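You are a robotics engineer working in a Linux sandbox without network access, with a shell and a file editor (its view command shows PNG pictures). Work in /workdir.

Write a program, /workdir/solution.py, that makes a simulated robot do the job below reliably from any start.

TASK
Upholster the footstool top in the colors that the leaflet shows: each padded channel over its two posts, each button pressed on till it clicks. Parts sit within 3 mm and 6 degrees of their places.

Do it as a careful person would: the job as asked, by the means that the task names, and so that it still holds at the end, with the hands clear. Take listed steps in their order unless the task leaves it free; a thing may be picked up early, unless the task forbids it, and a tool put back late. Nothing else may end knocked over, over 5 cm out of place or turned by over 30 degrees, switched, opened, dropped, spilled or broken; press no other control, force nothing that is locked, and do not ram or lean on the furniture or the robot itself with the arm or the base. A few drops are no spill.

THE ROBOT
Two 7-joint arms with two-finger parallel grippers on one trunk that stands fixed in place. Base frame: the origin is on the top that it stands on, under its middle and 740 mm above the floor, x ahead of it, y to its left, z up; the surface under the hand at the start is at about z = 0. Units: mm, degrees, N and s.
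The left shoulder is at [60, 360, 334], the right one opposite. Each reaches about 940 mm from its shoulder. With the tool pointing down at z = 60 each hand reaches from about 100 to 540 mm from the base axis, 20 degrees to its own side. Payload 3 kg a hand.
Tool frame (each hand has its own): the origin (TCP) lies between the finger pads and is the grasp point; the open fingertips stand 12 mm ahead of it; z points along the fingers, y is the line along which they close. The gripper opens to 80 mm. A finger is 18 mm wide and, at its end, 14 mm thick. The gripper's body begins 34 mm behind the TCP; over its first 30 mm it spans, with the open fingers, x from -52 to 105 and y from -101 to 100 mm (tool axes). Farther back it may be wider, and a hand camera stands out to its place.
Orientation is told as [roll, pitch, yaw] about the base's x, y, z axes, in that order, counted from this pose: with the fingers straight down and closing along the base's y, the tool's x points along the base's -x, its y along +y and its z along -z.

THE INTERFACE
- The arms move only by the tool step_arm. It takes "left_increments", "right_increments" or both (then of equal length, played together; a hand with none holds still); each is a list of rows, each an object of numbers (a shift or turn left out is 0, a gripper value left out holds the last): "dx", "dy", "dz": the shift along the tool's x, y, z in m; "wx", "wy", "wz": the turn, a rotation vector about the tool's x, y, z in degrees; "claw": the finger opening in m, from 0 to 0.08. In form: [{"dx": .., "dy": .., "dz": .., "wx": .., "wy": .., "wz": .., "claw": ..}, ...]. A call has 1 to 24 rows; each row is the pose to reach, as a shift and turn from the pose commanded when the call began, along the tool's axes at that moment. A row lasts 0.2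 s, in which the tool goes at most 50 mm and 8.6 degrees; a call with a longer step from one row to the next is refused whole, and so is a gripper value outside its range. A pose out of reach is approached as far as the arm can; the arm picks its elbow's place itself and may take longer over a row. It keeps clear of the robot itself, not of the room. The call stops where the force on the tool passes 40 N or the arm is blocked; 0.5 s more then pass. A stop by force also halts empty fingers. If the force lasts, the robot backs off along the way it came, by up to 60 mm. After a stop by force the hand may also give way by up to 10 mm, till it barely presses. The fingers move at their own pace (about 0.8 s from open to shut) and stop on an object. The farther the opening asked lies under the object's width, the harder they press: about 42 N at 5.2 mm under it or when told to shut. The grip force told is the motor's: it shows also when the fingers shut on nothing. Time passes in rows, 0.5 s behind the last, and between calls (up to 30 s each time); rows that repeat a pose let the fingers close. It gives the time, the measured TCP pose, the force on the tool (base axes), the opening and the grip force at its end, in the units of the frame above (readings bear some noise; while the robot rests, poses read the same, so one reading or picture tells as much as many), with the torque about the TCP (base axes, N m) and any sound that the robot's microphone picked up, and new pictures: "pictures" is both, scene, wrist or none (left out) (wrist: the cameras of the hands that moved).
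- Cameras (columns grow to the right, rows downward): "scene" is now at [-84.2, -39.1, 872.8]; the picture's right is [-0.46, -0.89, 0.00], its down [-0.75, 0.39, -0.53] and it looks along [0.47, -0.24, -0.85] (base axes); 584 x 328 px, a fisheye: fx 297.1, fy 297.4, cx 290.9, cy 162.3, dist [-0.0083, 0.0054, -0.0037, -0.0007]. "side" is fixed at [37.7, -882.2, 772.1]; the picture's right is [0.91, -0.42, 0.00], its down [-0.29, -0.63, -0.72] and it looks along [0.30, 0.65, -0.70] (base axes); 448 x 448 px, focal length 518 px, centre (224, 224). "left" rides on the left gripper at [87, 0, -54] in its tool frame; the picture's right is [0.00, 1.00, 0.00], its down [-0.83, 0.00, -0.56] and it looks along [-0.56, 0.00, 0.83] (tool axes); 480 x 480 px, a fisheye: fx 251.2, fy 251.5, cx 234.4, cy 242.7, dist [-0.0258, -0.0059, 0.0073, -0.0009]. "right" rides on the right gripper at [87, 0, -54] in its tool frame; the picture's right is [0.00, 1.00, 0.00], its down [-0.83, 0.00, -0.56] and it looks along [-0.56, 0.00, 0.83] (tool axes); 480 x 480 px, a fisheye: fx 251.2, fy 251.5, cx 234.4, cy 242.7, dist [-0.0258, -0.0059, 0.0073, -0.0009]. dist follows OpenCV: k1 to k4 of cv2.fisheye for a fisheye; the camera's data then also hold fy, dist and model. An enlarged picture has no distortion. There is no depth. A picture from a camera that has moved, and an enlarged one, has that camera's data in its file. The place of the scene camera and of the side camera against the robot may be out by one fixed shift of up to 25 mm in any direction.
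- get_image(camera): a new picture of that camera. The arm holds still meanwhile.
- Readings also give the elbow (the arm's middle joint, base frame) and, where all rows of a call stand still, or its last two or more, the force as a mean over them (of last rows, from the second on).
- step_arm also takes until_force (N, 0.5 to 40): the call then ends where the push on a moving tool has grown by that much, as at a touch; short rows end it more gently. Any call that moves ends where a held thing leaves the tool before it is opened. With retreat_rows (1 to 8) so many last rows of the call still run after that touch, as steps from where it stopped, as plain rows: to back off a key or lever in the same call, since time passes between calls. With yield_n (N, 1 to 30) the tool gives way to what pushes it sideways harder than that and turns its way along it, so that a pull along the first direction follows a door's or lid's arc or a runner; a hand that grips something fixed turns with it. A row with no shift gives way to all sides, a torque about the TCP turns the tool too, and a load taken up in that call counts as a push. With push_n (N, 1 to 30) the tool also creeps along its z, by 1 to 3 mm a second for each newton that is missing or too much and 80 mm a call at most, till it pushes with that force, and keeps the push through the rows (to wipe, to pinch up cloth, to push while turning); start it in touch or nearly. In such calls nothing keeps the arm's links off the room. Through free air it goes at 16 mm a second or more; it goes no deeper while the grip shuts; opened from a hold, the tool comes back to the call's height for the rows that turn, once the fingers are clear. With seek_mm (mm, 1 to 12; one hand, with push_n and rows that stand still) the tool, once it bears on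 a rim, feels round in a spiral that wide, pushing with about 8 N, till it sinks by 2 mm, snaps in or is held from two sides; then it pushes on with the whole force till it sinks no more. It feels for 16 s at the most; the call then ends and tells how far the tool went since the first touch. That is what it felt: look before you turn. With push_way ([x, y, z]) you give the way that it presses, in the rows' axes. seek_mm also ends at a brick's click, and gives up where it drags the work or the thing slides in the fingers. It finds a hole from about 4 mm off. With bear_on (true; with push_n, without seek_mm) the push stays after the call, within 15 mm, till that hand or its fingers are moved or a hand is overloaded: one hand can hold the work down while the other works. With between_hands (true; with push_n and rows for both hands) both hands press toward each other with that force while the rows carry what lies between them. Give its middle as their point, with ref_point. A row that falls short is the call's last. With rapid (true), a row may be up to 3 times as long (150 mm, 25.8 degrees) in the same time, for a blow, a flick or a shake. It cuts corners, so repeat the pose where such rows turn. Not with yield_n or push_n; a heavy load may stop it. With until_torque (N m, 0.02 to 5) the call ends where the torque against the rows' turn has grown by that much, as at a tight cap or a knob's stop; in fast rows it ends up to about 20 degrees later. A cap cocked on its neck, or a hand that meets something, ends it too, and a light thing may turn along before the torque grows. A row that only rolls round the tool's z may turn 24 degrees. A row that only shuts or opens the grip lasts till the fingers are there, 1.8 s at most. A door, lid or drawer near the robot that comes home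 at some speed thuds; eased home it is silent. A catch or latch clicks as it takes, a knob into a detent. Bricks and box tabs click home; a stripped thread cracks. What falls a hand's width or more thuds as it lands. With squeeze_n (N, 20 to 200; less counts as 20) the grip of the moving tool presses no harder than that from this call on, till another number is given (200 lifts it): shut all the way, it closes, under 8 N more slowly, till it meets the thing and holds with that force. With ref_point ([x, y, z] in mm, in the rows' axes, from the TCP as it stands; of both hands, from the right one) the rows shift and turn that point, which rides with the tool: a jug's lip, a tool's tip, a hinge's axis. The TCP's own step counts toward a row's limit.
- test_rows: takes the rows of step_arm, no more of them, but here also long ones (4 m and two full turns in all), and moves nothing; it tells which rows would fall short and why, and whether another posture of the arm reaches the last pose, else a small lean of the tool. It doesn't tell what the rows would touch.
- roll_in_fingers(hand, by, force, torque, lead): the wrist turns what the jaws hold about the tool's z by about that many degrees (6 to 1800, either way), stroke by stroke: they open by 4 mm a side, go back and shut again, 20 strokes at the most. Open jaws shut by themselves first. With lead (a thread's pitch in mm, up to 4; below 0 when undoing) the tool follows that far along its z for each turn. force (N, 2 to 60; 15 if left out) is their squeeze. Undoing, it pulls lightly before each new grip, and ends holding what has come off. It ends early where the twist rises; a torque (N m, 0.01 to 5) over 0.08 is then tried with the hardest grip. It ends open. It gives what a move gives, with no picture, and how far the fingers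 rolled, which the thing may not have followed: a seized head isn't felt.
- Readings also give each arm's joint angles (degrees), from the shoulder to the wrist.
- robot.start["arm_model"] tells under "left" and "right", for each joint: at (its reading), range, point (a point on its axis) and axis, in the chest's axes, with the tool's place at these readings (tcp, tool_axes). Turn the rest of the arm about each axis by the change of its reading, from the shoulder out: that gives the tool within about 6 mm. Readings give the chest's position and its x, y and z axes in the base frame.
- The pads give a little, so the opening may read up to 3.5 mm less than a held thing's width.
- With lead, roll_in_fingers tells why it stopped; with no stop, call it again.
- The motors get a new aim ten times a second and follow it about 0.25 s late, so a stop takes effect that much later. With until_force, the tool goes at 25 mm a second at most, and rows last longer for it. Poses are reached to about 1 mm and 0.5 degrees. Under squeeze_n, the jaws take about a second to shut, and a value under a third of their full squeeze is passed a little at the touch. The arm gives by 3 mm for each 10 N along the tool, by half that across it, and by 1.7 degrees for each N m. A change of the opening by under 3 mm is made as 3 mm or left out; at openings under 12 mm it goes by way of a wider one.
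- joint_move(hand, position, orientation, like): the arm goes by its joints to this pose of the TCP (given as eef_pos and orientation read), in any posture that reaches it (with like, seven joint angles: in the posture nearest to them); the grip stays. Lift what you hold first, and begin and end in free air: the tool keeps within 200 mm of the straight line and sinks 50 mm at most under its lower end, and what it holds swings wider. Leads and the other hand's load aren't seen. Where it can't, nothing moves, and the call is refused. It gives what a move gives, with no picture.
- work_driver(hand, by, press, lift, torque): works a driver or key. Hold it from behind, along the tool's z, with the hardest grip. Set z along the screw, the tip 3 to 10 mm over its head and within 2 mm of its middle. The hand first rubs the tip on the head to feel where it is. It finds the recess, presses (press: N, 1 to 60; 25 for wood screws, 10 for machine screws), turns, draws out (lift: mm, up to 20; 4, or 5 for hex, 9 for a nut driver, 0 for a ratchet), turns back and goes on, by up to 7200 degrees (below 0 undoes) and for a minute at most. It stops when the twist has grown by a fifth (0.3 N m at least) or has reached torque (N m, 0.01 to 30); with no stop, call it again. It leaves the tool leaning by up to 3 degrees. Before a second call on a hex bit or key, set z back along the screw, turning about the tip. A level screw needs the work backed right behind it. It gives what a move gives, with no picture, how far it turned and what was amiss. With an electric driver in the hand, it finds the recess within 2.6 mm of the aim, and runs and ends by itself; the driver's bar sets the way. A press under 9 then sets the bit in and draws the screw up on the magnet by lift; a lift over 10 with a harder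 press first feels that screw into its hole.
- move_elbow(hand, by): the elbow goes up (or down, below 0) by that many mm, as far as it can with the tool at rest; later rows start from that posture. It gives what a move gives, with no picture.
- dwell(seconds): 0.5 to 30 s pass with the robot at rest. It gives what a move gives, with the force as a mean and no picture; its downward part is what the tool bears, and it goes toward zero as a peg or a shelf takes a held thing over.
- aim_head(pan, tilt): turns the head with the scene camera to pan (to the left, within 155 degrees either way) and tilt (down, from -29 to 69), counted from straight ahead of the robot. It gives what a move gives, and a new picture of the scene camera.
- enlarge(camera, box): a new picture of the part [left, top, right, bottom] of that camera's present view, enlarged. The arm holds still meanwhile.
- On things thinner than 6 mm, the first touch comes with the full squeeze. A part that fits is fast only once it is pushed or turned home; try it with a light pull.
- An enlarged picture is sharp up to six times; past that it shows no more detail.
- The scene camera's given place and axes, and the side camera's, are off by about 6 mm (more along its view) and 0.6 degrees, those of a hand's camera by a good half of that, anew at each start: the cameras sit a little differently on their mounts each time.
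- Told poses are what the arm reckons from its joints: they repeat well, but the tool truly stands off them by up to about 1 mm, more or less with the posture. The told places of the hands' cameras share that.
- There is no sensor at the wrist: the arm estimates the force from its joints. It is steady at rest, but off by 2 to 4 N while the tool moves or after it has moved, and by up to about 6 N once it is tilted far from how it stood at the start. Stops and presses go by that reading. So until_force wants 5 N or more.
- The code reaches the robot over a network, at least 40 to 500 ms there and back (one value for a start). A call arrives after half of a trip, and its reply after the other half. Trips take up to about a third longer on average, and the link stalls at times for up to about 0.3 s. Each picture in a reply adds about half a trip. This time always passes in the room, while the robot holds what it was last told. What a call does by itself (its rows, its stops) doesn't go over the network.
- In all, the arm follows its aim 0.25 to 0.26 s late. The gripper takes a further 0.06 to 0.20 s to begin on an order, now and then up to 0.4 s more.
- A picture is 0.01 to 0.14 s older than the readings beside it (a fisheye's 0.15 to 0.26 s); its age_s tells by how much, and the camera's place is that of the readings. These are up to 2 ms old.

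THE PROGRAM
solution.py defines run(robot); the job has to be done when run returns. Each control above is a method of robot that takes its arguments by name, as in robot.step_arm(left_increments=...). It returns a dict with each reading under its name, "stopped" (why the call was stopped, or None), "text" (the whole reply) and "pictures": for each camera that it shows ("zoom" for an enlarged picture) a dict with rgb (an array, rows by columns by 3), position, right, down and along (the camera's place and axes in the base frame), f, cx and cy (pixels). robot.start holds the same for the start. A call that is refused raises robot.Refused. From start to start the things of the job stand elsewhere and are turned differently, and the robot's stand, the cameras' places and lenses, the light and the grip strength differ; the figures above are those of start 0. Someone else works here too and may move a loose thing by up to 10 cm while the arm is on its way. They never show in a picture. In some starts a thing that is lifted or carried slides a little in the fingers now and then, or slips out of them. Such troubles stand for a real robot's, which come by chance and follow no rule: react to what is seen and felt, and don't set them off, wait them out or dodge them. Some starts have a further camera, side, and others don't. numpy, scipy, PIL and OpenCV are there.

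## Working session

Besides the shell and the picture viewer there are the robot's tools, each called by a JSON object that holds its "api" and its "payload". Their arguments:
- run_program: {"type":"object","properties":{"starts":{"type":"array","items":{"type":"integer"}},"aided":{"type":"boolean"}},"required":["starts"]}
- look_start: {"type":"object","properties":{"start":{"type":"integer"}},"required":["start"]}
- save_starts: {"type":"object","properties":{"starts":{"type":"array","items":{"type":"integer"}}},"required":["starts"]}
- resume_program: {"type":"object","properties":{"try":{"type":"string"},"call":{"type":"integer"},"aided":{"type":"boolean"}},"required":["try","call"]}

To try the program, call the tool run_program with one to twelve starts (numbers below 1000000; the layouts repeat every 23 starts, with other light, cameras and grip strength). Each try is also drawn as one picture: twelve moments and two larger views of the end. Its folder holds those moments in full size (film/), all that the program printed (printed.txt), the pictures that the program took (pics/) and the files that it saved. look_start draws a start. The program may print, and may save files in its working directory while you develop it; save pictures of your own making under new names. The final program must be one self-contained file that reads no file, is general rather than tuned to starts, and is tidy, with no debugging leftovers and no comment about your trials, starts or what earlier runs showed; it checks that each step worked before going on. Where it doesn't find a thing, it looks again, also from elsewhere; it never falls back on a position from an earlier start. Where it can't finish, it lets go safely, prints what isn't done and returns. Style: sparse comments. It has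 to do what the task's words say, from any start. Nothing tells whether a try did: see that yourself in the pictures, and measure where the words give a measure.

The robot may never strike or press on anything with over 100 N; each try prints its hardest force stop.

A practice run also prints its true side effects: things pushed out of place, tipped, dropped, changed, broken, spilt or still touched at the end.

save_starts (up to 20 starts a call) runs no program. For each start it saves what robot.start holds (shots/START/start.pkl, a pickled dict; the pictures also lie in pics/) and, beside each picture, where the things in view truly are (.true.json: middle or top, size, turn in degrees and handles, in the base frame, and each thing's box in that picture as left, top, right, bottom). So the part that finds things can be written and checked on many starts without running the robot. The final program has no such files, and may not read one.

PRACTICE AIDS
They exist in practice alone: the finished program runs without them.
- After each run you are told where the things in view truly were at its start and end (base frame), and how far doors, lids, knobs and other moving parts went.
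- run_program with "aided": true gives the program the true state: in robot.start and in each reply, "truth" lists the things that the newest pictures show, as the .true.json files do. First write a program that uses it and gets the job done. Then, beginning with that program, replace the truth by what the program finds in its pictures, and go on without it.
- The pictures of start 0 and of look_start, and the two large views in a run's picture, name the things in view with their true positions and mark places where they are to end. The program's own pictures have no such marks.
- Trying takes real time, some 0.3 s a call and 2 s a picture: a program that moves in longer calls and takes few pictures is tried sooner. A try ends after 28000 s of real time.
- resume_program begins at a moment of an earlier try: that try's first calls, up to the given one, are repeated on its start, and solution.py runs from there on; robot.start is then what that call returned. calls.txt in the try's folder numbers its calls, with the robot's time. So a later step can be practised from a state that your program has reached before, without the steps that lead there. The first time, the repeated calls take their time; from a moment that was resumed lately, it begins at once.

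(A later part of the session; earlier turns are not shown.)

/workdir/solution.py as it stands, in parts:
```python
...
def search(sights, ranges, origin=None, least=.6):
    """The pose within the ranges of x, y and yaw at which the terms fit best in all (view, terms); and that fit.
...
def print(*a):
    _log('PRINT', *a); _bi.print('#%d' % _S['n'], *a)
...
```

{"api": "run_program", "payload": {"starts": [93,94,95,96,97,98,100,101], "aided": true}}

```text
start 93: the simulator could not run this start; take another

start 94: the program ran to its end; ended at 1008 s after 487 calls; force stops 1, the hardest at 40 N; side effects: none; picture: runs/020_start94/film.png
truly, at the start (base frame, mm): footstool board middle [351.0, -77.0, 25.0], turned -43.0 degrees; padded channel middle [213.0, 54.0, 16.0], turned -40.0 degrees; padded channel middle [121.0, 132.0, 16.0], turned -72.0 degrees; padded channel middle [574.0, -283.0, 16.0], turned 152.0 degrees; padded channel middle [725.0, -368.0, 16.0], turned 118.0 degrees; covered button middle [273.0, -193.0, 7.0], turned 137.0 degrees; covered button middle [237.0, 275.0, 7.0], turned -144.0 degrees; covered button middle [266.0, 334.0, 7.0], turned -68.0 degrees; covered button middle [50.0, 208.0, 7.0], turned -175.0 degrees; covered button middle [202.0, -229.0, 7.0], turned 167.0 degrees; covered button middle [449.0, -426.0, 7.0], turned -17.0 degrees; covered button middle [532.0, -163.0, 7.0], turned 150.0 degrees; covered button middle [679.0, -76.0, 7.0], turned 65.0 degrees; leaflet middle [498.0, 100.0, 133.0], turned -44.0 degrees; wiring chart middle [680.0, 256.0, 195.0], turned 135.0 degrees
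truly, at the end (base frame, mm): footstool board middle [352.0, -77.0, 25.0], turned -43.0 degrees; padded channel middle [288.0, -19.0, 30.0], turned -43.0 degrees; padded channel middle [329.0, -57.0, 30.0], turned -42.0 degrees; padded channel middle [372.0, -95.0, 30.0], turned 138.0 degrees; padded channel middle [413.0, -133.0, 30.0], turned 137.0 degrees; covered button middle [260.0, -50.0, 50.0], turned 141.0 degrees; covered button middle [317.0, 11.0, 50.0], turned 71.0 degrees; covered button middle [301.0, -89.0, 50.0], turned 66.0 degrees; covered button middle [358.0, -27.0, 50.0], turned -112.0 degrees; covered button middle [343.0, -127.0, 50.0], turned 31.0 degrees; covered button middle [400.0, -65.0, 50.0], turned 63.0 degrees; covered button middle [384.0, -165.0, 50.0], turned 154.0 degrees; covered button middle [441.0, -103.0, 50.0], turned 133.0 degrees
#396 the teal button does not go on
#485 The footstool top is upholstered.
views 102 cpu 175

start 95: the program ran to its end; ended at 997 s after 581 calls; force stops 0; side effects: none; picture: runs/020_start95/film.png
truly, at the start (base frame, mm): footstool board middle [295.0, -179.0, 25.0], turned 49.0 degrees; padded channel middle [118.0, -124.0, 16.0], turned 129.0 degrees; padded channel middle [217.0, 160.0, 16.0], turned -50.0 degrees; padded channel middle [543.0, -286.0, 16.0], turned -34.0 degrees; padded channel middle [464.0, -234.0, 16.0], turned -40.0 degrees; covered button middle [0.0, 213.0, 7.0], turned -152.0 degrees; covered button middle [264.0, 315.0, 7.0], turned 92.0 degrees; covered button middle [166.0, 227.0, 7.0], turned -62.0 degrees; covered button middle [94.0, -50.0, 7.0], turned 63.0 degrees; covered button middle [538.0, -421.0, 7.0], turned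 -48.0 degrees; covered button middle [340.0, -339.0, 7.0], turned 23.0 degrees; covered button middle [757.0, -287.0, 7.0], turned -5.0 degrees; covered button middle [666.0, -329.0, 7.0], turned -7.0 degrees; leaflet middle [499.0, 58.0, 133.0], turned -47.0 degrees; wiring chart middle [680.0, 256.0, 195.0], turned 135.0 degrees; label keypad middle [1008.0, 251.0, 43.0], turned 135.0 degrees
truly, at the end (base frame, mm): footstool board middle [296.0, -179.0, 25.0], turned 49.0 degrees; padded channel middle [241.0, -244.0, 30.0], turned -131.0 degrees; padded channel middle [278.0, -202.0, 30.0], turned 49.0 degrees; padded channel middle [314.0, -160.0, 30.0], turned 49.0 degrees; padded channel middle [352.0, -117.0, 30.0], turned 49.0 degrees; covered button middle [272.0, -272.0, 50.0], turned 78.0 degrees; covered button middle [208.0, -216.0, 50.0], turned 157.0 degrees; covered button middle [246.0, -174.0, 50.0], turned 76.0 degrees; covered button middle [309.0, -229.0, 50.0], turned -167.0 degrees; covered button middle [346.0, -187.0, 50.0], turned 1.0 degrees; covered button middle [283.0, -131.0, 50.0], turned 42.0 degrees; covered button middle [383.0, -144.0, 50.0], turned 19.0 degrees; covered button middle [320.0, -89.0, 50.0], turned -117.0 degrees
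#143 the grey channel does not go on
#183 the orange channel slipped out of the fingers
#342 the orange button does not go on
#532 the grey button does not go on
#578 The footstool top is upholstered.
views 121 cpu 158

start 96: the program did not end by itself; ended at 70 s after 49 calls; force stops 0; side effects: none; picture: runs/020_start96/film.png
truly, at the start (base frame, mm): footstool board middle [344.0, -81.0, 25.0], turned -45.0 degrees; padded channel middle [234.0, 75.0, 16.0], turned -53.0 degrees; padded channel middle [257.0, 257.0, 16.0], turned -51.0 degrees; padded channel middle [442.0, -526.0, 16.0], turned 144.0 degrees; padded channel middle [168.0, -243.0, 16.0], turned 20.0 degrees; covered button middle [192.0, 309.0, 7.0], turned -118.0 degrees; covered button middle [75.0, 147.0, 7.0], turned -111.0 degrees; covered button middle [98.0, -113.0, 7.0], turned 141.0 degrees; covered button middle [68.0, 72.0, 7.0], turned 52.0 degrees; covered button middle [601.0, -444.0, 7.0], turned -107.0 degrees; covered button middle [501.0, -187.0, 7.0], turned 90.0 degrees; covered button middle [309.0, -334.0, 7.0], turned -180.0 degrees; covered button middle [397.0, -252.0, 7.0], turned -47.0 degrees; leaflet middle [532.0, 77.0, 133.0], turned -44.0 degrees; wiring chart middle [680.0, 256.0, 195.0], turned 135.0 degrees
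truly, at the end (base frame, mm): footstool board middle [344.0, -81.0, 25.0], turned -45.0 degrees; padded channel middle [234.0, 75.0, 16.0], turned -53.0 degrees; padded channel middle [257.0, 257.0, 16.0], turned -51.0 degrees; padded channel middle [442.0, -526.0, 16.0], turned 144.0 degrees; padded channel middle [168.0, -243.0, 16.0], turned 20.0 degrees; covered button middle [192.0, 309.0, 7.0], turned -118.0 degrees; covered button middle [75.0, 147.0, 7.0], turned -111.0 degrees; covered button middle [98.0, -113.0, 7.0], turned 141.0 degrees; covered button middle [68.0, 72.0, 7.0], turned 52.0 degrees; covered button middle [601.0, -444.0, 7.0], turned -107.0 degrees; covered button middle [501.0, -187.0, 7.0], turned 90.0 degrees; covered button middle [309.0, -334.0, 7.0], turned -180.0 degrees; covered button middle [397.0, -252.0, 7.0], turned -47.0 degrees; leaflet middle [532.0, 77.0, 133.0], turned -44.0 degrees

start 97: the simulator could not run this start; take another

start 98: the simulator could not run this start; take another

start 100: the program ran to its end; ended at 1030 s after 593 calls; force stops 0; side effects: none; picture: runs/020_start100/film.png
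truly, at the start (base frame, mm): footstool board middle [254.0, -208.0, 25.0], turned -130.0 degrees; padded channel middle [99.0, -74.0, 16.0], turned 128.0 degrees; padded channel middle [147.0, 135.0, 16.0], turned -46.0 degrees; padded channel middle [462.0, -420.0, 16.0], turned -119.0 degrees; padded channel middle [440.0, -249.0, 16.0], turned -45.0 degrees; covered button middle [260.0, 307.0, 7.0], turned -58.0 degrees; covered button middle [23.0, 183.0, 7.0], turned -179.0 degrees; covered button middle [96.0, 179.0, 7.0], turned -92.0 degrees; covered button middle [373.0, -67.0, 7.0], turned 134.0 degrees; covered button middle [561.0, -283.0, 7.0], turned -52.0 degrees; covered button middle [642.0, -222.0, 7.0], turned -115.0 degrees; covered button middle [656.0, -412.0, 7.0], turned -104.0 degrees; covered button middle [678.0, -350.0, 7.0], turned -15.0 degrees; leaflet middle [490.0, 33.0, 133.0], turned -42.0 degrees; wiring chart middle [644.0, 220.0, 195.0], turned 135.0 degrees
truly, at the end (base frame, mm): footstool board middle [254.0, -207.0, 25.0], turned -130.0 degrees; padded channel middle [361.0, -93.0, 22.0], turned 52.0 degrees; padded channel middle [271.0, -185.0, 30.0], turned -130.0 degrees; padded channel middle [235.0, -228.0, 30.0], turned 50.0 degrees; padded channel middle [440.0, -249.0, 16.0], turned -45.0 degrees; covered button middle [260.0, 307.0, 7.0], turned -58.0 degrees; covered button middle [23.0, 183.0, 7.0], turned -179.0 degrees; covered button middle [239.0, -158.0, 50.0], turned 7.0 degrees; covered button middle [376.0, -65.0, 7.0], turned 134.0 degrees; covered button middle [268.0, -255.0, 50.0], turned -170.0 degrees; covered button middle [203.0, -201.0, 50.0], turned 159.0 degrees; covered button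 middle [656.0, -412.0, 7.0], turned -104.0 degrees; covered button middle [678.0, -350.0, 7.0], turned -15.0 degrees
#67 there is no room to lay the teal channel down
#92 the teal channel slipped out of the fingers
#98 no hand gets at the teal channel
#102 no hand gets at the teal channel
#109 no hand gets at the teal channel
#116 no hand gets at the teal channel
#120 no hand gets at the teal channel
#124 no hand gets at the teal channel
#139 the cream channel slipped out of the fingers
#177 the grey channel is not where it was
#229 the orange channel is not where it was
#239 the orange channel is not where it was
#249 the orange channel is not where it was
#259 the orange channel is not where it was
#269 the orange channel is not where it was
#279 the orange channel is not where it was
#289 the orange channel is not where it was
#299 the orange channel is not where it was
#333 no hand gets at the orange button
#336 no hand gets at the orange button
#339 no hand gets at the orange button
#342 no hand gets at the orange button
#345 no hand gets at the orange button
#348 no hand gets at the orange button
#353 no hand gets at the orange button
#358 no hand gets at the orange button
#436 the teal button does not go on
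#488 the teal button does not go on
#542 the teal button does not go on
#583 Not done: channel 1, channel 4, button 1, button 2, button 4, button 7, button 8
views 131 cpu 167

start 101: the program ran to its end; ended at 2264 s after 1183 calls; force stops 6, the hardest at 49 N; side effects: none; picture: runs/020_start101/film.png
truly, at the start (base frame, mm): footstool board middle [345.0, -153.0, 25.0], turned -94.0 degrees; padded channel middle [306.0, 61.0, 16.0], turned -81.0 degrees; padded channel middle [530.0, 156.0, 16.0], turned -85.0 degrees; padded channel middle [258.0, -454.0, 16.0], turned -110.0 degrees; padded channel middle [339.0, -344.0, 16.0], turned -95.0 degrees; covered button middle [185.0, 187.0, 7.0], turned 34.0 degrees; covered button middle [392.0, 147.0, 7.0], turned -135.0 degrees; covered button middle [402.0, 243.0, 7.0], turned 52.0 degrees; covered button middle [120.0, -113.0, 7.0], turned 141.0 degrees; covered button middle [606.0, -433.0, 7.0], turned 93.0 degrees; covered button middle [366.0, -601.0, 7.0], turned -38.0 degrees; covered button middle [389.0, -458.0, 7.0], turned -107.0 degrees; covered button middle [542.0, -499.0, 7.0], turned -121.0 degrees; leaflet middle [571.0, -164.0, 133.0], turned -90.0 degrees; wiring chart middle [811.0, -150.0, 195.0], turned 90.0 degrees
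truly, at the end (base frame, mm): footstool board middle [258.0, 56.0, 25.0], turned -68.0 degrees; padded channel middle [226.0, 135.0, 30.0], turned -67.0 degrees; padded channel middle [309.0, 126.0, 54.0], turned -96.0 degrees; padded channel middle [271.0, 52.0, 45.0], turned -158.0 degrees; padded channel middle [313.0, -84.0, 26.0], turned -68.0 degrees; covered button middle [208.0, 66.0, 49.0], turned 12.0 degrees; covered button middle [272.0, 216.0, 13.0], turned -138.0 degrees; covered button middle [402.0, 243.0, 7.0], turned 52.0 degrees; covered button middle [120.0, -113.0, 7.0], turned 141.0 degrees; covered button middle [606.0, -433.0, 7.0], turned 93.0 degrees; covered button middle [366.0, -601.0, 7.0], turned -38.0 degrees; covered button middle [354.0, -69.0, 47.0], turned -125.0 degrees; covered button middle [277.0, -107.0, 44.0], turned -57.0 degrees
 channel is in sight
#454 the left arm finds no clear route
#522 no cream channel is in sight
#544 the posts are not where they were
#564 no hand gets at the grey channel
#567 no hand gets at the grey channel
#570 no hand gets at the grey channel
#573 no hand gets at the grey channel
#576 no hand gets at the grey channel
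#579 no hand gets at the grey channel
#582 no hand gets at the grey channel
#618 the hand does not get down to the cream button
#626 the hand does not get down to the cream button
#646 the posts are not where they were
#647 the right arm was stopped: stopped (right hand): the force on the tool passed its limit at 40 N (the readings are from after the stop); the commanded pose is now the measured one
#648 the right arm was stopped: stopped (right hand): the force on the tool passed its limit at 40 N (the readings are from after the stop); the commanded pose is now the measured one
#649 the right arm was stopped: stopped (right hand): the force on the tool passed its limit at 40 N (the readings are from after the stop); the commanded pose is now the measured one
#702 the cream button does not click
#711 the hand does not get down to the cream button
#719 the hand does not get down to the cream button
#727 the hand does not get down to the cream button
#735 the hand does not get down to the cream button
#752 the posts are not where they were
#753 the right arm was stopped: stopped (right hand): the force on the tool passed its limit at 40 N (the readings are from after the stop); the commanded pose is now the measured one
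#781 the hand does not get down to the cream button
#789 the hand does not get down to the cream button
#798 the hand does not get down to the cream button
#835 the grey button does not click
#848 the grey button slipped out of the fingers
#854 the grey button is not where it was
#866 the grey button slipped out of the fingers
#874 the grey button is not where it was
#896 the posts are not where they were
#964 the grey button does not go on
#989 the posts are not where they were
#1016 the posts are not where they were
#1043 the posts are not where they were
#1096 the grey button does not click
#1108 the grey button is not where it was
#1127 the grey button is not where it was
#1145 the grey button is not where it was
#1161 no hand gets at the grey button
#1179 no hand gets at the grey button
#1182 Not done: channel 2, channel 3, button 1, button 2, button 3, button 4, button 5, button 6, button 7, button 8
views 249 cpu 269
```

```bash
cd /workdir; ls runs/020_*; cat runs/020_start96/printed.txt | tail; tail -5 runs/020_start96/calls.txt | cut -c1-250; free -m; du -sh runs; df -h . | tail -1
```

```text
runs/020_start100:
calls.txt
film
film.png
log.pkl
pics
printed.txt
snaps.pkl
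solution.py
trace.txt

runs/020_start101:
calls.txt
film
film.png
log.pkl
pics
printed.txt
snaps.pkl
solution.py
trace.txt

runs/020_start93:
pics
printed.txt
solution.py

runs/020_start94:
calls.txt
film
film.png
log.pkl
pics
printed.txt
snaps.pkl
solution.py
trace.txt

runs/020_start95:
calls.txt
film
film.png
log.pkl
pics
printed.txt
snaps.pkl
solution.py
trace.txt

runs/020_start96:
calls.txt
film
film.png
pics
printed.txt
solution.py

runs/020_start97:
pics
printed.txt
solution.py

runs/020_start98:
pics
printed.txt
solution.py
45 66.6 s dwell
46 66.7 s get_image
47 68.4 s joint_move
48 69.5 s dwell
49 69.5 s get_image
               total        used        free      shared  buff/cache   available
Mem:            3984         344        3374          13         488        3640
Swap:              0           0           0
1.1G	runs
/dev/vda        252G  2.7G   79G   4% /
```

```bash
cd /workdir && cut -c1-210 runs/020_start94/trace.txt | sed -n 1,400p | grep -v " view " | head -150
```

```text
  26   35.3  calibrate -> (1.5 -3.4 -0.9 y0.4 t0.1)(350.2 -77.4 0.0 y-42.7 t0.0)
  49   83.5  calibrate -> (3.8 -2.1 0.4 y0.3 t0.2)(349.9 -76.2 0.0 y-42.5 t0.0)
  52   87.0 get_bearings -> [(431.4 30.3 0.0 y-44.4 t0.0) (574.2 176.2 0.0 y-45.2 t0.0) (349.9 -76.2 0.0 y-42.5 t0.0)](['teal', 'cream', 'grey', 'orange'], ['cream', 'cream', 'orange', 'orange', 'teal', 'teal',
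  52   87.0 lay_channel 0
  52   87.0  pick right teal channel(214.0 52.0 0.0 y140.8 t0.0)0.53 grip0/0/0 way0.1(214.0 52.0 31.0 y50.8 t0.0)[0.0, 0.0, 50.0][69.0, 8.0, -0.0, 149.0, -0.0, 23.0, 19.0]
  53   95.3   enter right way0.1(214.0 52.0 31.0 y50.8 t0.0)[0.0, 0.0, 50.0][69.0, 8.0, -0.0, 149.0, -0.0, 23.0, 19.0]
  57   99.5   sight -> teal channel(211.8 54.4 0.0 y139.9 t0.0)2.50
  59  103.8   sight -> teal channel(212.2 54.4 0.0 y139.9 t0.0)2.50
  62  109.9   check_load -> teal channel(-0.6 -0.2 30.8 y90.0 t0.1)1.00
  63  113.4  thread right (-84.8 0.0 14.0 y-0.0 t0.0)
  63  113.4   enter right way0.0(286.8 -19.3 44.8 y47.5 t0.1)[0.0, 0.0, 50.0][56.0, 2.0, -0.0, 155.0, -0.0, 23.0, 9.0]
  67  117.0   check_load -> teal channel(-0.6 -0.2 30.8 y90.0 t0.1)1.00
  67  117.0   track -> True(350.1 -75.9 -0.0 y-42.6 t0.0)
  69  121.0   check_load -> teal channel(-0.6 -0.2 30.8 y90.0 t0.1)1.00
  69  121.0   track -> True(350.2 -75.8 -0.1 y-42.7 t0.0)
  72  130.9   release -> teal channel(288.2 -17.4 13.9 y-42.6 t0.5)1.00
  74  133.1  track -> True(350.0 -76.1 -0.1 y-42.5 t0.0)
  74  133.1 lay_channel 1
  74  133.1  pick right cream channel(119.5 132.4 0.0 y108.4 t0.0)1.26 grip0/0/0 way0.4(119.5 132.4 31.0 y18.4 t0.0)[0.0, 0.0, 50.0][55.0, 17.0, 26.0, 138.0, -16.0, 28.0, 76.0]
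  74  133.1   enter right way0.4(119.5 132.4 31.0 y18.4 t0.0)[0.0, 0.0, 50.0][55.0, 17.0, 26.0, 138.0, -16.0, 28.0, 76.0]
  78  139.7   sight -> cream channel(120.4 131.7 0.0 y108.4 t0.0)2.50
  80  144.1   sight -> cream channel(120.8 132.0 0.0 y108.4 t0.0)2.50
  83  150.2   check_load -> cream channel(0.5 -0.2 30.7 y89.9 t0.0)1.00
  84  153.5  thread right (-28.2 0.0 14.0 y-0.0 t0.0)
  84  153.5   enter right way0.1(329.4 -56.5 44.6 y47.3 t0.0)[0.0, 0.0, 50.0][48.0, 2.0, -0.0, 155.0, -0.0, 23.0, 1.0]
  85  156.8       POSTURE [41.0, 2.0, 8.0, 155.0, -1.0, 23.0, 2.0] [48.0, 2.0, -0.0, 155.0, -0.0, 23.0, 1.0]
  88  158.8   check_load -> cream channel(0.5 -0.3 30.7 y90.0 t0.1)1.00
  88  158.8   track -> True(350.3 -75.7 0.1 y-42.6 t0.0)
  90  162.9   check_load -> cream channel(0.5 -0.3 30.7 y90.0 t0.1)1.00
  90  162.9   track -> True(350.0 -75.6 0.3 y-42.6 t0.0)
  92  169.8      ! step_arm stopped in row 13 (right hand): the force on the tool changed by as mu None [329.3, -56.0, 58.3] [-1.0, -1.0, 3.0]
  93  171.3   release -> cream channel(329.2 -56.5 27.6 y-42.2 t0.0)1.00
  95  173.2  track -> True(350.2 -76.2 0.0 y-42.5 t0.0)
  95  173.2 lay_channel 2
  95  173.2  pick right grey channel(573.0 -280.3 0.0 y151.7 t0.0)0.70 grip0/0/0 way0.1(573.0 -280.3 31.0 y61.7 t0.0)[0.0, 0.0, 50.0][9.0, 18.0, -0.0, 134.0, -0.0, 29.0, -53.0]
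  95  173.2   enter right way0.1(573.0 -280.3 31.0 y61.7 t0.0)[0.0, 0.0, 50.0][9.0, 18.0, -0.0, 134.0, -0.0, 29.0, -53.0]
  99  180.1   sight -> grey channel(574.5 -281.3 0.0 y151.9 t0.0)2.50
 101  184.4   sight -> grey channel(574.4 -281.3 0.0 y152.0 t0.0)2.50
 104  190.9   check_load -> grey channel(0.0 -0.2 31.5 y90.0 t0.1)1.00
 105  194.2  thread right (28.2 0.0 14.0 y-0.0 t0.0)
 105  194.2   enter right way0.1(370.9 -95.2 45.6 y47.5 t0.1)[0.0, 0.0, 50.0][40.0, 2.0, 0.0, 155.0, 0.0, 23.0, -7.0]
 106  196.6       POSTURE [31.0, 2.0, 9.0, 155.0, -1.0, 23.0, -7.0] [40.0, 2.0, 0.0, 155.0, 0.0, 23.0, -7.0]
 109  198.2   check_load -> grey channel(0.0 -0.2 31.5 y90.0 t0.1)1.00
 109  198.2   track -> True(349.7 -75.6 -0.0 y-42.5 t0.0)
 111  202.7   check_load -> grey channel(0.0 -0.2 31.5 y90.0 t0.1)1.00
 111  202.7   track -> True(350.0 -76.1 0.1 y-42.5 t0.0)
 113  209.4      ! step_arm stopped in row 14 (right hand): the force on the tool changed by as mu None [371.1, -94.2, 58.4] [0.0, 1.0, 1.0]
 114  212.0   release -> grey channel(371.3 -94.3 26.9 y-42.1 t0.2)1.00
 116  213.9  track -> True(350.2 -76.5 0.2 y-42.6 t0.0)
 116  213.9 lay_channel 3
 116  213.9  scout
 119  220.4  scout
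 122  231.0      POSTURE [149.0, -60.0, -22.0, 164.0, -20.0, 86.0, 91.0] [155.0, -62.0, -26.0, 164.0, -24.0, 88.0, 96.0]
 125  235.3  scout
 132  253.8  scout
 133  257.7      POSTURE [-65.0, 2.0, 7.0, 115.0, 0.0, 64.0, -55.0] [-58.0, 2.0, 0.0, 115.0, 0.0, 63.0, -56.0]
 136  261.8  scout
 140  272.0  scout
 146  297.5  scout
 154  335.5  scout
 159  349.3  scout
 165  364.0  scout
 170  376.1  pick right orange channel(724.2 -366.1 0.0 y118.8 t0.0)0.86 grip0/0/0 way0.0(724.2 -366.1 31.0 y28.8 t0.0)[0.0, 0.0, 50.0][-1.0, 37.0, -0.0, 101.0, -0.0, 43.0, -29.0]
 170  376.1   enter right way0.0(724.2 -366.1 31.0 y28.8 t0.0)[0.0, 0.0, 50.0][-1.0, 37.0, -0.0, 101.0, -0.0, 43.0, -29.0]
 174  381.1   sight -> orange channel(725.5 -366.3 0.0 y118.5 t0.0)2.50
 176  385.4   sight -> orange channel(725.9 -366.7 0.0 y117.8 t0.0)2.50
 179  391.6   check_load -> orange channel(-1.4 0.2 30.9 y90.1 t0.0)1.00
 180  394.9  thread right (84.8 0.0 14.0 y-0.0 t0.0)
 180  394.9   enter right way0.1(411.8 -135.0 45.1 y47.5 t0.0)[0.0, 0.0, 50.0][33.0, 3.0, -0.0, 153.0, -0.0, 24.0, -15.0]
 184  399.8   check_load -> orange channel(-0.8 -0.3 30.8 y89.8 t0.0)1.00
 184  399.8   track -> True(349.4 -75.2 0.1 y-42.6 t0.0)
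 186  403.9   check_load -> orange channel(-0.8 -0.3 30.8 y89.8 t0.0)1.00
 186  403.9   track -> True(349.6 -75.7 0.2 y-42.5 t0.0)
 188  410.3      ! step_arm stopped in row 13 (right hand): the force on the tool changed by as mu None [411.4, -133.2, 58.3] [0.0, -1.0, 4.0]
 189  411.8   release -> orange channel(412.0 -132.9 27.5 y-42.3 t0.2)1.00
 191  413.7  track -> True(349.9 -76.2 0.1 y-42.6 t0.0)
 191  413.7 fit_button 0
 191  413.7  pick left cream button(272.5 -193.0 0.0 y43.9 t0.0)2.06 grip0/0/0 way0.9(272.5 -193.0 14.7 y31.9 t0.0)[0.0, 0.0, 50.0][69.0, 29.0, -0.0, 118.0, 0.0, 33.0, 101.0]
 192  419.0   enter left way0.9(272.5 -193.0 14.7 y31.9 t0.0)[0.0, 0.0, 50.0][69.0, 29.0, -0.0, 118.0, 0.0, 33.0, 101.0]
 195  429.3       POSTURE [-34.0, -1.0, 31.0, 87.0, 8.0, 81.0, -17.0] [-24.0, -1.0, 21.0, 87.0, 8.0, 80.0, -17.0]
 200  436.6   sight -> cream button(272.3 -193.5 0.0 y43.9 t0.0)2.50
 202  440.7   sight -> cream button(272.4 -193.7 0.0 y43.9 t0.0)2.50
 205  446.2   check_load -> cream button(-0.8 0.0 14.7 y90.0 t0.0)1.00
 206  449.5  thread left (-84.8 -42.1 43.0 y-0.0 t0.0)
 206  449.5   enter left way0.0(258.4 -50.3 57.8 y35.4 t0.0)[0.0, 0.0, 50.0][64.0, 6.0, 0.0, 146.0, 0.0, 28.0, 100.0]
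 210  453.5   check_load -> cream button(-0.7 0.2 14.7 y90.0 t0.0)1.00
 210  453.5   track -> True(350.4 -77.2 0.1 y-42.7 t0.0)
 212  457.8   check_load -> cream button(-0.8 0.2 14.7 y90.0 t0.0)1.00
 212  457.8   track -> True(350.4 -77.2 0.0 y-42.7 t0.0)
 215  464.9   release -> cream button(260.0 -50.4 43.4 y-54.5 t0.2)1.00
 219  472.0      ! step_arm stopped in row 6 (left hand): the force on the tool changed by as much None [259.2, -50.6, 70.6] [-4.0, -0.0, 2.0]
 219  472.0  press -> 7 58.58
 222  477.3      ! step_arm stopped in row 8 (left hand): the force on the tool changed by as much snap [259.6, -50.8, 69.4] [-2.0, -1.0, 4.0]
 222  477.3  press -> 12 57.38
 223  479.2 fit_button 1
 223  479.2  scout
 227  488.3  pick left cream button(234.0 281.3 0.0 y-179.1 t0.0)0.28 grip0/0/0 way1.7(234.0 281.3 14.7 y-59.1 t0.0)[0.0, -25.0, 55.0][-30.0, 6.0, 68.0, 161.0, 160.0, -18.0, -182.0]
 228  492.8   enter left way1.7(234.0 281.3 14.7 y-59.1 t0.0)[0.0, -25.0, 55.0][-30.0, 6.0, 68.0, 161.0, 160.0, -18.0, -182.0]
 233  505.1       POSTURE [4.0, -6.0, 53.0, 158.0, 158.0, -22.0, -164.0] [-2.0, -7.0, 58.0, 158.0, 160.0, -22.0, -167.0]
 234  506.8       POSTURE [3.0, -2.0, 48.0, 160.0, 158.0, -20.0, -171.0] [-11.0, -2.0, 60.0, 160.0, 160.0, -20.0, -173.0]
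 238  510.6   sight -> cream button(237.5 273.9 0.0 y-179.1 t0.0)2.50
 240  514.9   sight -> cream button(237.3 273.8 0.0 y-179.1 t0.0)2.50
 243  520.3   check_load -> cream button(-1.1 0.2 14.9 y90.0 t0.0)1.00
 244  524.2  thread left (-84.8 42.1 43.0 y-0.0 t0.0)
 244  524.2   enter left way0.2(317.7 11.0 57.9 y155.3 t0.0)[0.0, 0.0, 50.0][54.0, 3.0, -0.0, 150.0, 0.0, 27.0, -151.0]
 245  526.2       REFUSED joint_move it found no way there; nothing moved [-32.0, 13.0, 101.0, 160.0, 142.0, -26.0, -138.0] [11.0, 8.0, 50.0, 155.0, 71.0, 1.0, -145.0]
 251  535.8   check_load -> cream button(-1.1 0.0 14.9 y90.0 t0.0)1.00
 251  535.8   track -> True(350.1 -77.2 0.5 y-42.7 t0.0)
 253  540.0   check_load -> cream button(0.2 0.2 14.9 y90.0 t0.0)1.00
 253  540.0   track -> True(350.1 -77.3 0.6 y-42.7 t0.0)
 255  546.0      ! step_arm stopped in row 7 (left hand): the force on the tool changed by as much None [316.3, 11.3, 58.5] [-3.0, 0.0, 5.0]
 256  548.0   release -> cream button(316.3 11.0 43.6 y65.3 t0.2)1.00
 260  555.3      ! step_arm stopped in row 6 (left hand): the force on the tool changed by as much None [316.1, 11.0, 70.5] [-4.0, 0.0, 2.0]
 260  555.3  press -> 7 58.47
 263  560.7      ! step_arm stopped in row 8 (left hand): the force on the tool changed by as much snap [316.3, 11.1, 69.3] [-3.0, -1.0, 4.0]
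 263  560.7  press -> 12 57.25
 264  562.6 fit_button 2
 264  562.6  pick right orange button(266.9 333.8 0.0 y110.3 t0.0)2.33 grip20/0/0 way0.7(266.9 333.8 17.1 y-87.7 t20.0)[0.0, 0.0, 50.0][51.0, 45.0, 23.0, 101.0, -20.0, 19.0, -189.0]
 265  577.5   enter right way0.7(266.9 333.8 17.1 y-87.7 t20.0)[0.0, 0.0, 50.0][51.0, 45.0, 23.0, 101.0, -20.0, 19.0, -189.0]
 276  603.5   sight -> orange button(264.9 334.5 0.0 y110.3 t0.0)2.50
 278  607.6   sight -> orange button(264.3 334.6 0.0 y110.3 t0.0)2.50
 281  612.8   check_load -> orange button(-6.6 -0.5 15.2 y90.0 t20.0)1.00
 282  616.0  thread right (-28.2 -42.1 43.0 y-0.0 t0.0)
 282  616.0   enter right way0.2(299.7 -89.4 60.1 y47.3 t20.0)[0.0, 0.0, 50.0][48.0, 2.0, 0.0, 148.0, 0.0, 50.0, 1.0]
 289  640.5   check_load -> orange button(-6.6 -0.2 15.2 y90.0 t20.0)1.00
 289  640.5   track -> True(349.9 -76.2 -0.1 y-42.4 t0.0)
 291  645.0   check_load -> orange button(-6.5 -0.2 15.2 y90.0 t20.0)1.00
 291  645.0   track -> True(349.9 -76.0 -0.0 y-42.4 t0.0)
 293  650.8      ! step_arm stopped in row 7 (right hand): the force on the tool changed by as muc None [300.5, -88.3, 59.5] [0.0, 0.0, 2.0]
 294  652.8   release -> orange button(301.2 -87.8 43.0 y-42.4 t0.4)1.00
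 298  660.1      ! step_arm stopped in row 7 (right hand): the force on the tool changed by as muc None [300.9, -86.7, 72.5] [1.0, -1.0, 2.0]
 298  660.1  press -> 7 58.13
 301  665.7      ! step_arm stopped in row 9 (right hand): the force on the tool changed by as muc snap [301.3, -88.1, 71.5] [-2.0, -0.0, 2.0]
 301  665.7  press -> 12 57.13
 302  667.6 fit_button 3
 302  667.6  pick right orange button(49.2 208.4 0.0 y21.5 t0.0)1.75 grip-20/0/0 way0.6(49.2 208.4 17.1 y123.5 t20.0)[0.0, 0.0, 50.0][71.0, 25.0, 20.0, 134.0, 25.0, 7.0, -60.0]
 303  673.3   enter right way0.6(49.2 208.4 17.1 y123.5 t20.0)[0.0, 0.0, 50.0][71.0, 25.0, 20.0, 134.0, 25.0, 7.0, -60.0]
 307  677.9   sight -> orange button(48.9 208.5 0.0 y21.5 t0.0)2.50
 309  682.4   sight -> orange button(48.9 208.9 0.0 y21.5 t0.0)2.50
 312  687.4   check_load -> orange button(4.9 0.0 16.6 y90.0 t20.0)1.00
 313  690.6  thread right (-28.2 42.1 43.0 y-0.0 t0.0)
 313  690.6   enter right way0.3(358.5 -25.8 60.3 y-174.4 t20.0)[0.0, 0.0, 50.0][42.0, 11.0, 2.0, 135.0, 15.0, 51.0, -153.0]
 317  695.8   check_load -> orange button(6.1 -1.0 16.2 y90.0 t20.0)1.00
 317  695.8   track -> True(350.4 -76.1 -0.1 y-42.5 t0.0)
 319  699.9   check_load -> orange button(7.3 -0.3 15.8 y90.0 t20.0)1.00
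 319  699.9   track -> True(350.3 -76.1 -0.1 y-42.5 t0.0)
 321  705.5      ! step_arm stopped in row 7 (right hand): the force on the tool changed by as muc None [357.1, -25.8, 60.7] [0.0, -1.0, 2.0]
 322  706.9   release -> orange button(358.5 -25.4 43.4 y95.4 t0.2)1.00
 326  714.6      ! step_arm stopped in row 8 (right hand): the force on the tool changed by as muc snap [358.3, -25.4, 71.4] [-1.0, -1.0, 2.0]
 326  714.6  press -> 7 57.03
```

```bash
cd /workdir && for s in 93 96 97 98; do echo == $s; cat runs/020_start$s/printed.txt | head -5; ls runs/020_start$s/pics | wc -l; done; ls -la --time-style=full-iso runs/020_*/solution.py runs/020_*/film.png | cut -c30-; dmesg 2>/dev/null | tail -5
```

```text
== 93
40
== 96
38
== 97
38
== 98
38
864 1970-01-01 00:00:00.000000000 +0000 runs/020_start100/film.png
144 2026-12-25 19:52:34.252650189 +0000 runs/020_start100/solution.py
075 1970-01-01 00:00:00.000000000 +0000 runs/020_start101/film.png
144 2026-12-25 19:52:13.266660269 +0000 runs/020_start101/solution.py
144 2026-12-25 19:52:12.849040690 +0000 runs/020_start93/solution.py
481 1970-01-01 00:00:00.000000000 +0000 runs/020_start94/film.png
144 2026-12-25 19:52:12.752543761 +0000 runs/020_start94/solution.py
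662 1970-01-01 00:00:00.000000000 +0000 runs/020_start95/film.png
144 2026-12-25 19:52:34.418236553 +0000 runs/020_start95/solution.py
169 1970-01-01 00:00:00.000000000 +0000 runs/020_start96/film.png
144 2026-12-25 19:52:12.949598242 +0000 runs/020_start96/solution.py
144 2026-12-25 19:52:34.337699960 +0000 runs/020_start97/solution.py
144 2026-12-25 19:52:32.281617730 +0000 runs/020_start98/solution.py
```

```bash
cd /workdir && cut -c1-180 runs/020_start94/trace.txt | awk '$1>=366 && $1<=420'
```

```text
 368  792.4   view 78 (449.2 -425.0 14.5 y45.4 t0.4)
 368  792.4   check_load -> teal button(-1.1 -0.5 14.5 y90.0 t0.0)1.00
 369  795.5  thread right (28.2 42.1 43.0 y-0.0 t0.0)
 369  795.5   enter right way0.1(399.1 -65.3 57.4 y95.2 t0.0)[0.0, 0.0, 50.0][41.0, 5.0, -0.0, 147.0, -0.0, 28.0, -54.0]
 373  799.9   view 79 (399.1 -65.5 132.2 y95.3 t0.2)
 373  799.9   check_load -> teal button(-0.5 0.0 14.5 y90.0 t0.0)1.00
 373  799.9   track -> True(350.2 -75.6 0.1 y-42.6 t0.0)
 375  804.0   view 80 (399.3 -64.1 88.8 y95.2 t0.2)
 375  804.0   check_load -> teal button(-0.6 0.0 14.5 y90.0 t0.0)1.00
 375  804.0   track -> True(350.3 -75.5 0.1 y-42.6 t0.0)
 377  809.5      ! step_arm stopped in row 6 (right hand): the force on the tool changed by as muc None [400.1, -64.6, 61.5] [-0.0, -1.0, 1.0]
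 379  811.5   view 81 (399.6 -65.1 88.3 y95.2 t0.2)
 379  811.5   check_load -> teal button(-0.6 -0.0 14.5 y90.0 t0.0)1.00
 379  811.5   track -> True(350.5 -75.5 0.1 y-42.8 t0.0)
 381  816.8      ! step_arm stopped in row 6 (right hand): the force on the tool changed by as muc None [399.5, -61.5, 63.3] [1.0, 0.0, 3.0]
 383  819.0   view 82 (400.2 -62.4 88.1 y95.2 t0.3)
 383  819.0   check_load -> teal button(-0.5 -0.0 14.5 y90.0 t0.0)1.00
 383  819.0   track -> True(350.5 -74.9 0.2 y-42.9 t0.0)
 385  824.2      ! step_arm stopped in row 6 (right hand): the force on the tool changed by as muc None [400.1, -65.2, 62.2] [0.0, -1.0, 2.0]
 387  826.4   view 83 (400.0 -66.3 88.7 y94.8 t0.3)
 387  826.4   check_load -> teal button(-0.6 0.2 14.5 y90.0 t0.0)1.00
 387  826.4   track -> True(350.5 -75.3 0.0 y-42.8 t0.0)
 389  831.4      ! step_arm stopped in row 6 (right hand): the force on the tool changed by as muc None [399.8, -60.1, 63.7] [-0.0, 0.0, 3.0]
 391  833.5   view 84 (399.6 -60.1 88.6 y95.0 t0.3)
 391  833.5   check_load -> teal button(-0.5 -0.2 14.5 y90.0 t0.0)1.00
 391  833.5   track -> True(350.2 -75.3 0.1 y-42.8 t0.0)
 393  836.6   view 85 (399.3 -64.0 88.5 y95.1 t0.4)
 393  836.6   check_load -> teal button(-0.5 0.0 14.5 y90.0 t0.0)1.00
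 393  836.6   track -> True(350.5 -75.3 0.1 y-42.8 t0.0)
 395  841.8      ! step_arm stopped in row 5 (right hand): the force on the tool changed by as muc None [400.0, -67.9, 63.9] [-1.0, 1.0, 1.0]
 396  843.9 PRINT the teal button does not go on
 397  845.6 set_down right
 397  845.6  enter right way0.0(480.1 -240.5 14.5 y102.0 t0.0)[0.0, 0.0, 50.0][16.0, 11.0, -0.0, 149.0, -0.0, 20.0, -86.0]
 401  850.2  view 86 (479.5 -239.6 90.0 y101.8 t0.1)
 404  859.3  release -> teal button(479.7 -240.0 -0.0 y11.8 t0.2)1.00
 405  861.5 fit_button 5
 405  861.5  pick right teal button(479.7 -240.0 0.0 y11.8 t0.0)1.00 grip0/0/0 way0.0(479.7 -240.0 14.7 y101.8 t0.0)[0.0, 0.0, 50.0][16.0, 11.0, -0.0, 149.0, -0.0, 20.0, -86.0]
 405  861.5   enter right way0.0(479.7 -240.0 14.7 y101.8 t0.0)[0.0, 0.0, 50.0][16.0, 11.0, -0.0, 149.0, -0.0, 20.0, -86.0]
 408  863.4    view 87 (480.6 -240.4 89.3 y101.8 t0.2)
 408  863.4   sight -> teal button(479.7 -240.2 0.0 y11.8 t0.0)2.50
 410  867.6    view 88 (479.3 -240.2 39.6 y102.3 t0.3)
 410  867.6   sight -> teal button(480.1 -240.6 0.0 y11.8 t0.0)2.50
 413  872.7   view 89 (480.1 -240.7 15.0 y101.8 t0.2)
 413  872.7   check_load -> teal button(-1.0 -0.0 15.0 y90.0 t0.0)1.00
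 414  875.9  thread right (28.2 42.1 43.0 y-0.0 t0.0)
 414  875.9   enter right way0.0(400.4 -64.5 58.1 y125.2 t0.0)[0.0, 0.0, 50.0][41.0, 5.0, -0.0, 147.0, -0.0, 28.0, -84.0]
 418  879.8   view 90 (400.0 -64.5 133.3 y125.1 t0.2)
 418  879.8   check_load -> teal button(-1.2 -0.3 15.0 y90.0 t0.0)1.00
 418  879.8   track -> True(349.8 -75.8 -0.0 y-42.5 t0.0)
 420  883.9   view 91 (400.6 -65.1 89.3 y125.6 t0.4)
 420  883.9   check_load -> teal button(-1.4 -0.5 15.0 y90.0 t0.0)1.00
 420  883.9   track -> True(350.0 -75.7 0.0 y-42.5 t0.0)
```

```bash
cd /workdir && grep -l seek_mm dev/*.py runs/*/solution.py; grep -l yield_n dev/*.py runs/*/solution.py; cat > dev/w1.py <<'E'
import sys,re,glob
for f in sorted(glob.glob(f'/workdir/runs/{sys.argv[1]}*/trace.txt')):
    print('==',f); cur=None
    for l in open(f):
        w=l.split()
        if w[2]=='thread': 
            if cur: print(cur)
            cur=f'{w[0]} {w[3]} {w[4][1:]} {w[5]} {w[6]}:'
        elif cur and w[2]=='check_load': last=re.search(r'\((.*?)\)',l).group(1).split()
        elif cur and w[2]=='!':
            m=re.findall(r'\[(.*?)\]',l); cur+=' %s%s'%(m[0].split(',')[2].strip(),'s' if 'snap' in l else '')+('!' if 'limit' in l else '')
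        elif cur and w[2]=='release': cur+=' R(%s z%s t%s)'%(last[2],re.search(r'\((.*?)\)',l).group(1).split()[2],last[4][1:])
        elif cur and w[2]=='press': cur+=' P%s=%s'%(w[4],w[5])
        elif cur and w[2] in('PRINT','lay_channel','fit_button','pick','set_down'):
            print(cur,l.strip()[12:70] if w[2]=='PRINT' else ''); cur=None
E
python3 dev/w1.py 020_start9;python3 dev/w1.py 020_start100
```

```text
== /workdir/runs/020_start94/trace.txt
63 right -84.8 0.0 14.0: R(30.8 z13.9 t0.1) 
84 right -28.2 0.0 14.0: 58.3 R(30.7 z27.6 t0.1) 
105 right 28.2 0.0 14.0: 58.4 R(31.5 z26.9 t0.1) 
180 right 84.8 0.0 14.0: 58.3 R(30.8 z27.5 t0.0) 
206 left -84.8 -42.1 43.0: R(14.7 z43.4 t0.0) 70.6 P7=58.58 69.4s P12=57.38 
244 left -84.8 42.1 43.0: 58.5 R(14.9 z43.6 t0.0) 70.5 P7=58.47 69.3s P12=57.25 
282 right -28.2 -42.1 43.0: 59.5 R(15.2 z43.0 t20.0) 72.5 P7=58.13 71.5s P12=57.13 
313 right -28.2 42.1 43.0: 60.7 R(15.8 z43.4 t20.0) 71.4s P7=57.03 
339 right 28.2 -42.1 43.0: 58.7 R(14.9 z43.8 t0.0) 70.5 P7=58.48 69.3s! P12=57.28 
369 right 28.2 42.1 43.0: 61.5 63.3 62.2 63.7 63.9 RINT the teal button does not go on
414 right 28.2 42.1 43.0: 61.0 R(15.0 z46.0 t0.0) 70.3 P7=58.30 69.5s P12=57.50 
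442 right 84.8 -42.1 43.0: 58.5 R(14.3 z44.2 t0.0) 70.0s P7=58.00 
468 right 84.8 42.1 43.0: R(15.8 z43.3 t20.0) 71.5s P7=57.13 RINT The footstool top is upholstered.
== /workdir/runs/020_start95/trace.txt
65 right -84.8 0.0 14.0: 45.2 R(30.7 z14.5 t0.1) 
91 right -28.2 0.0 14.0: 58.1 R(31.4 z26.7 t0.1) 
116 right 28.2 0.0 14.0: 70.3 70.0 76.6 76.4 79.1 RINT the grey channel does not go on
162 right 28.2 0.0 14.0: 58.5 R(30.6 z27.9 t0.0) 
197 right 84.8 0.0 14.0: 58.3 R(31.3 z27.1 t0.0) 
223 right -84.8 -42.1 43.0: 59.4s R(16.4 z42.3 t20.0) 71.5 P7=57.14 
257 right -84.8 42.1 43.0: 61.0s R(15.2 z45.5 t10.0) 70.0 P7=56.62 
312 left -28.2 -42.1 43.0: 62.4 64.1 62.0 64.4 63.2 RINT the orange button does not go on
363 left -28.2 -42.1 43.0: 56.8s R(14.3 z42.5 t0.0) 69.1 P7=57.07 
389 left -28.2 42.1 43.0: R(14.7 z43.5 t0.0) 70.3 P7=58.30 69.2s P12=57.20 
420 right 28.2 -42.1 43.0: 58.4 R(14.3 z44.1 t0.0) 69.7s P7=57.65 
450 left 28.2 42.1 43.0: 58.0s R(15.2 z42.8 t0.0) 69.2 P7=57.11 
480 right 84.8 -42.1 43.0: 58.4 R(14.7 z43.7 t0.0) 69.1s P7=57.07 
505 right 84.8 42.1 43.0: 60.9 61.2 63.0 63.0 63.3 RINT the grey button does not go on
557 left 84.8 42.1 43.0: 59.0 R(15.2 z43.8 t0.0) 70.3 P7=58.30 69.3s P12=57.30 RINT The footstool top is upholstered.
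== /workdir/runs/020_start100/trace.txt
88 right -84.8 0.0 14.0: INT the teal channel slipped out of the fingers
155 left -28.2 0.0 14.0: R(30.6 z14.4 t0.2) 
208 right 28.2 0.0 14.0: 58.1 R(29.8 z28.7 t0.8) 
312 right -28.2 -42.1 43.0: 58.2 R(14.3 z43.9 t0.0) 69.9s P7=57.88 
373 right 28.2 -42.1 43.0: 58.3 R(14.2 z44.1 t0.0) 70.3 P7=58.25 69.1s P12=57.05 
405 right 28.2 42.1 43.0: 61.3 63.0 61.6 63.7 63.9 RINT the teal button does not go on
458 right 28.2 42.1 43.0: 61.2 61.7 63.6 63.6 63.5 RINT the teal button does not go on
510 right 28.2 42.1 43.0: 62.5 64.7 62.7 64.8 64.8 RINT the teal button does not go on
564 right 28.2 42.1 43.0: 58.4 R(14.6 z43.8 t0.0) 69.9s P7=57.88 RINT Not done: channel 1, channel 4, button 1, button 2, b
```

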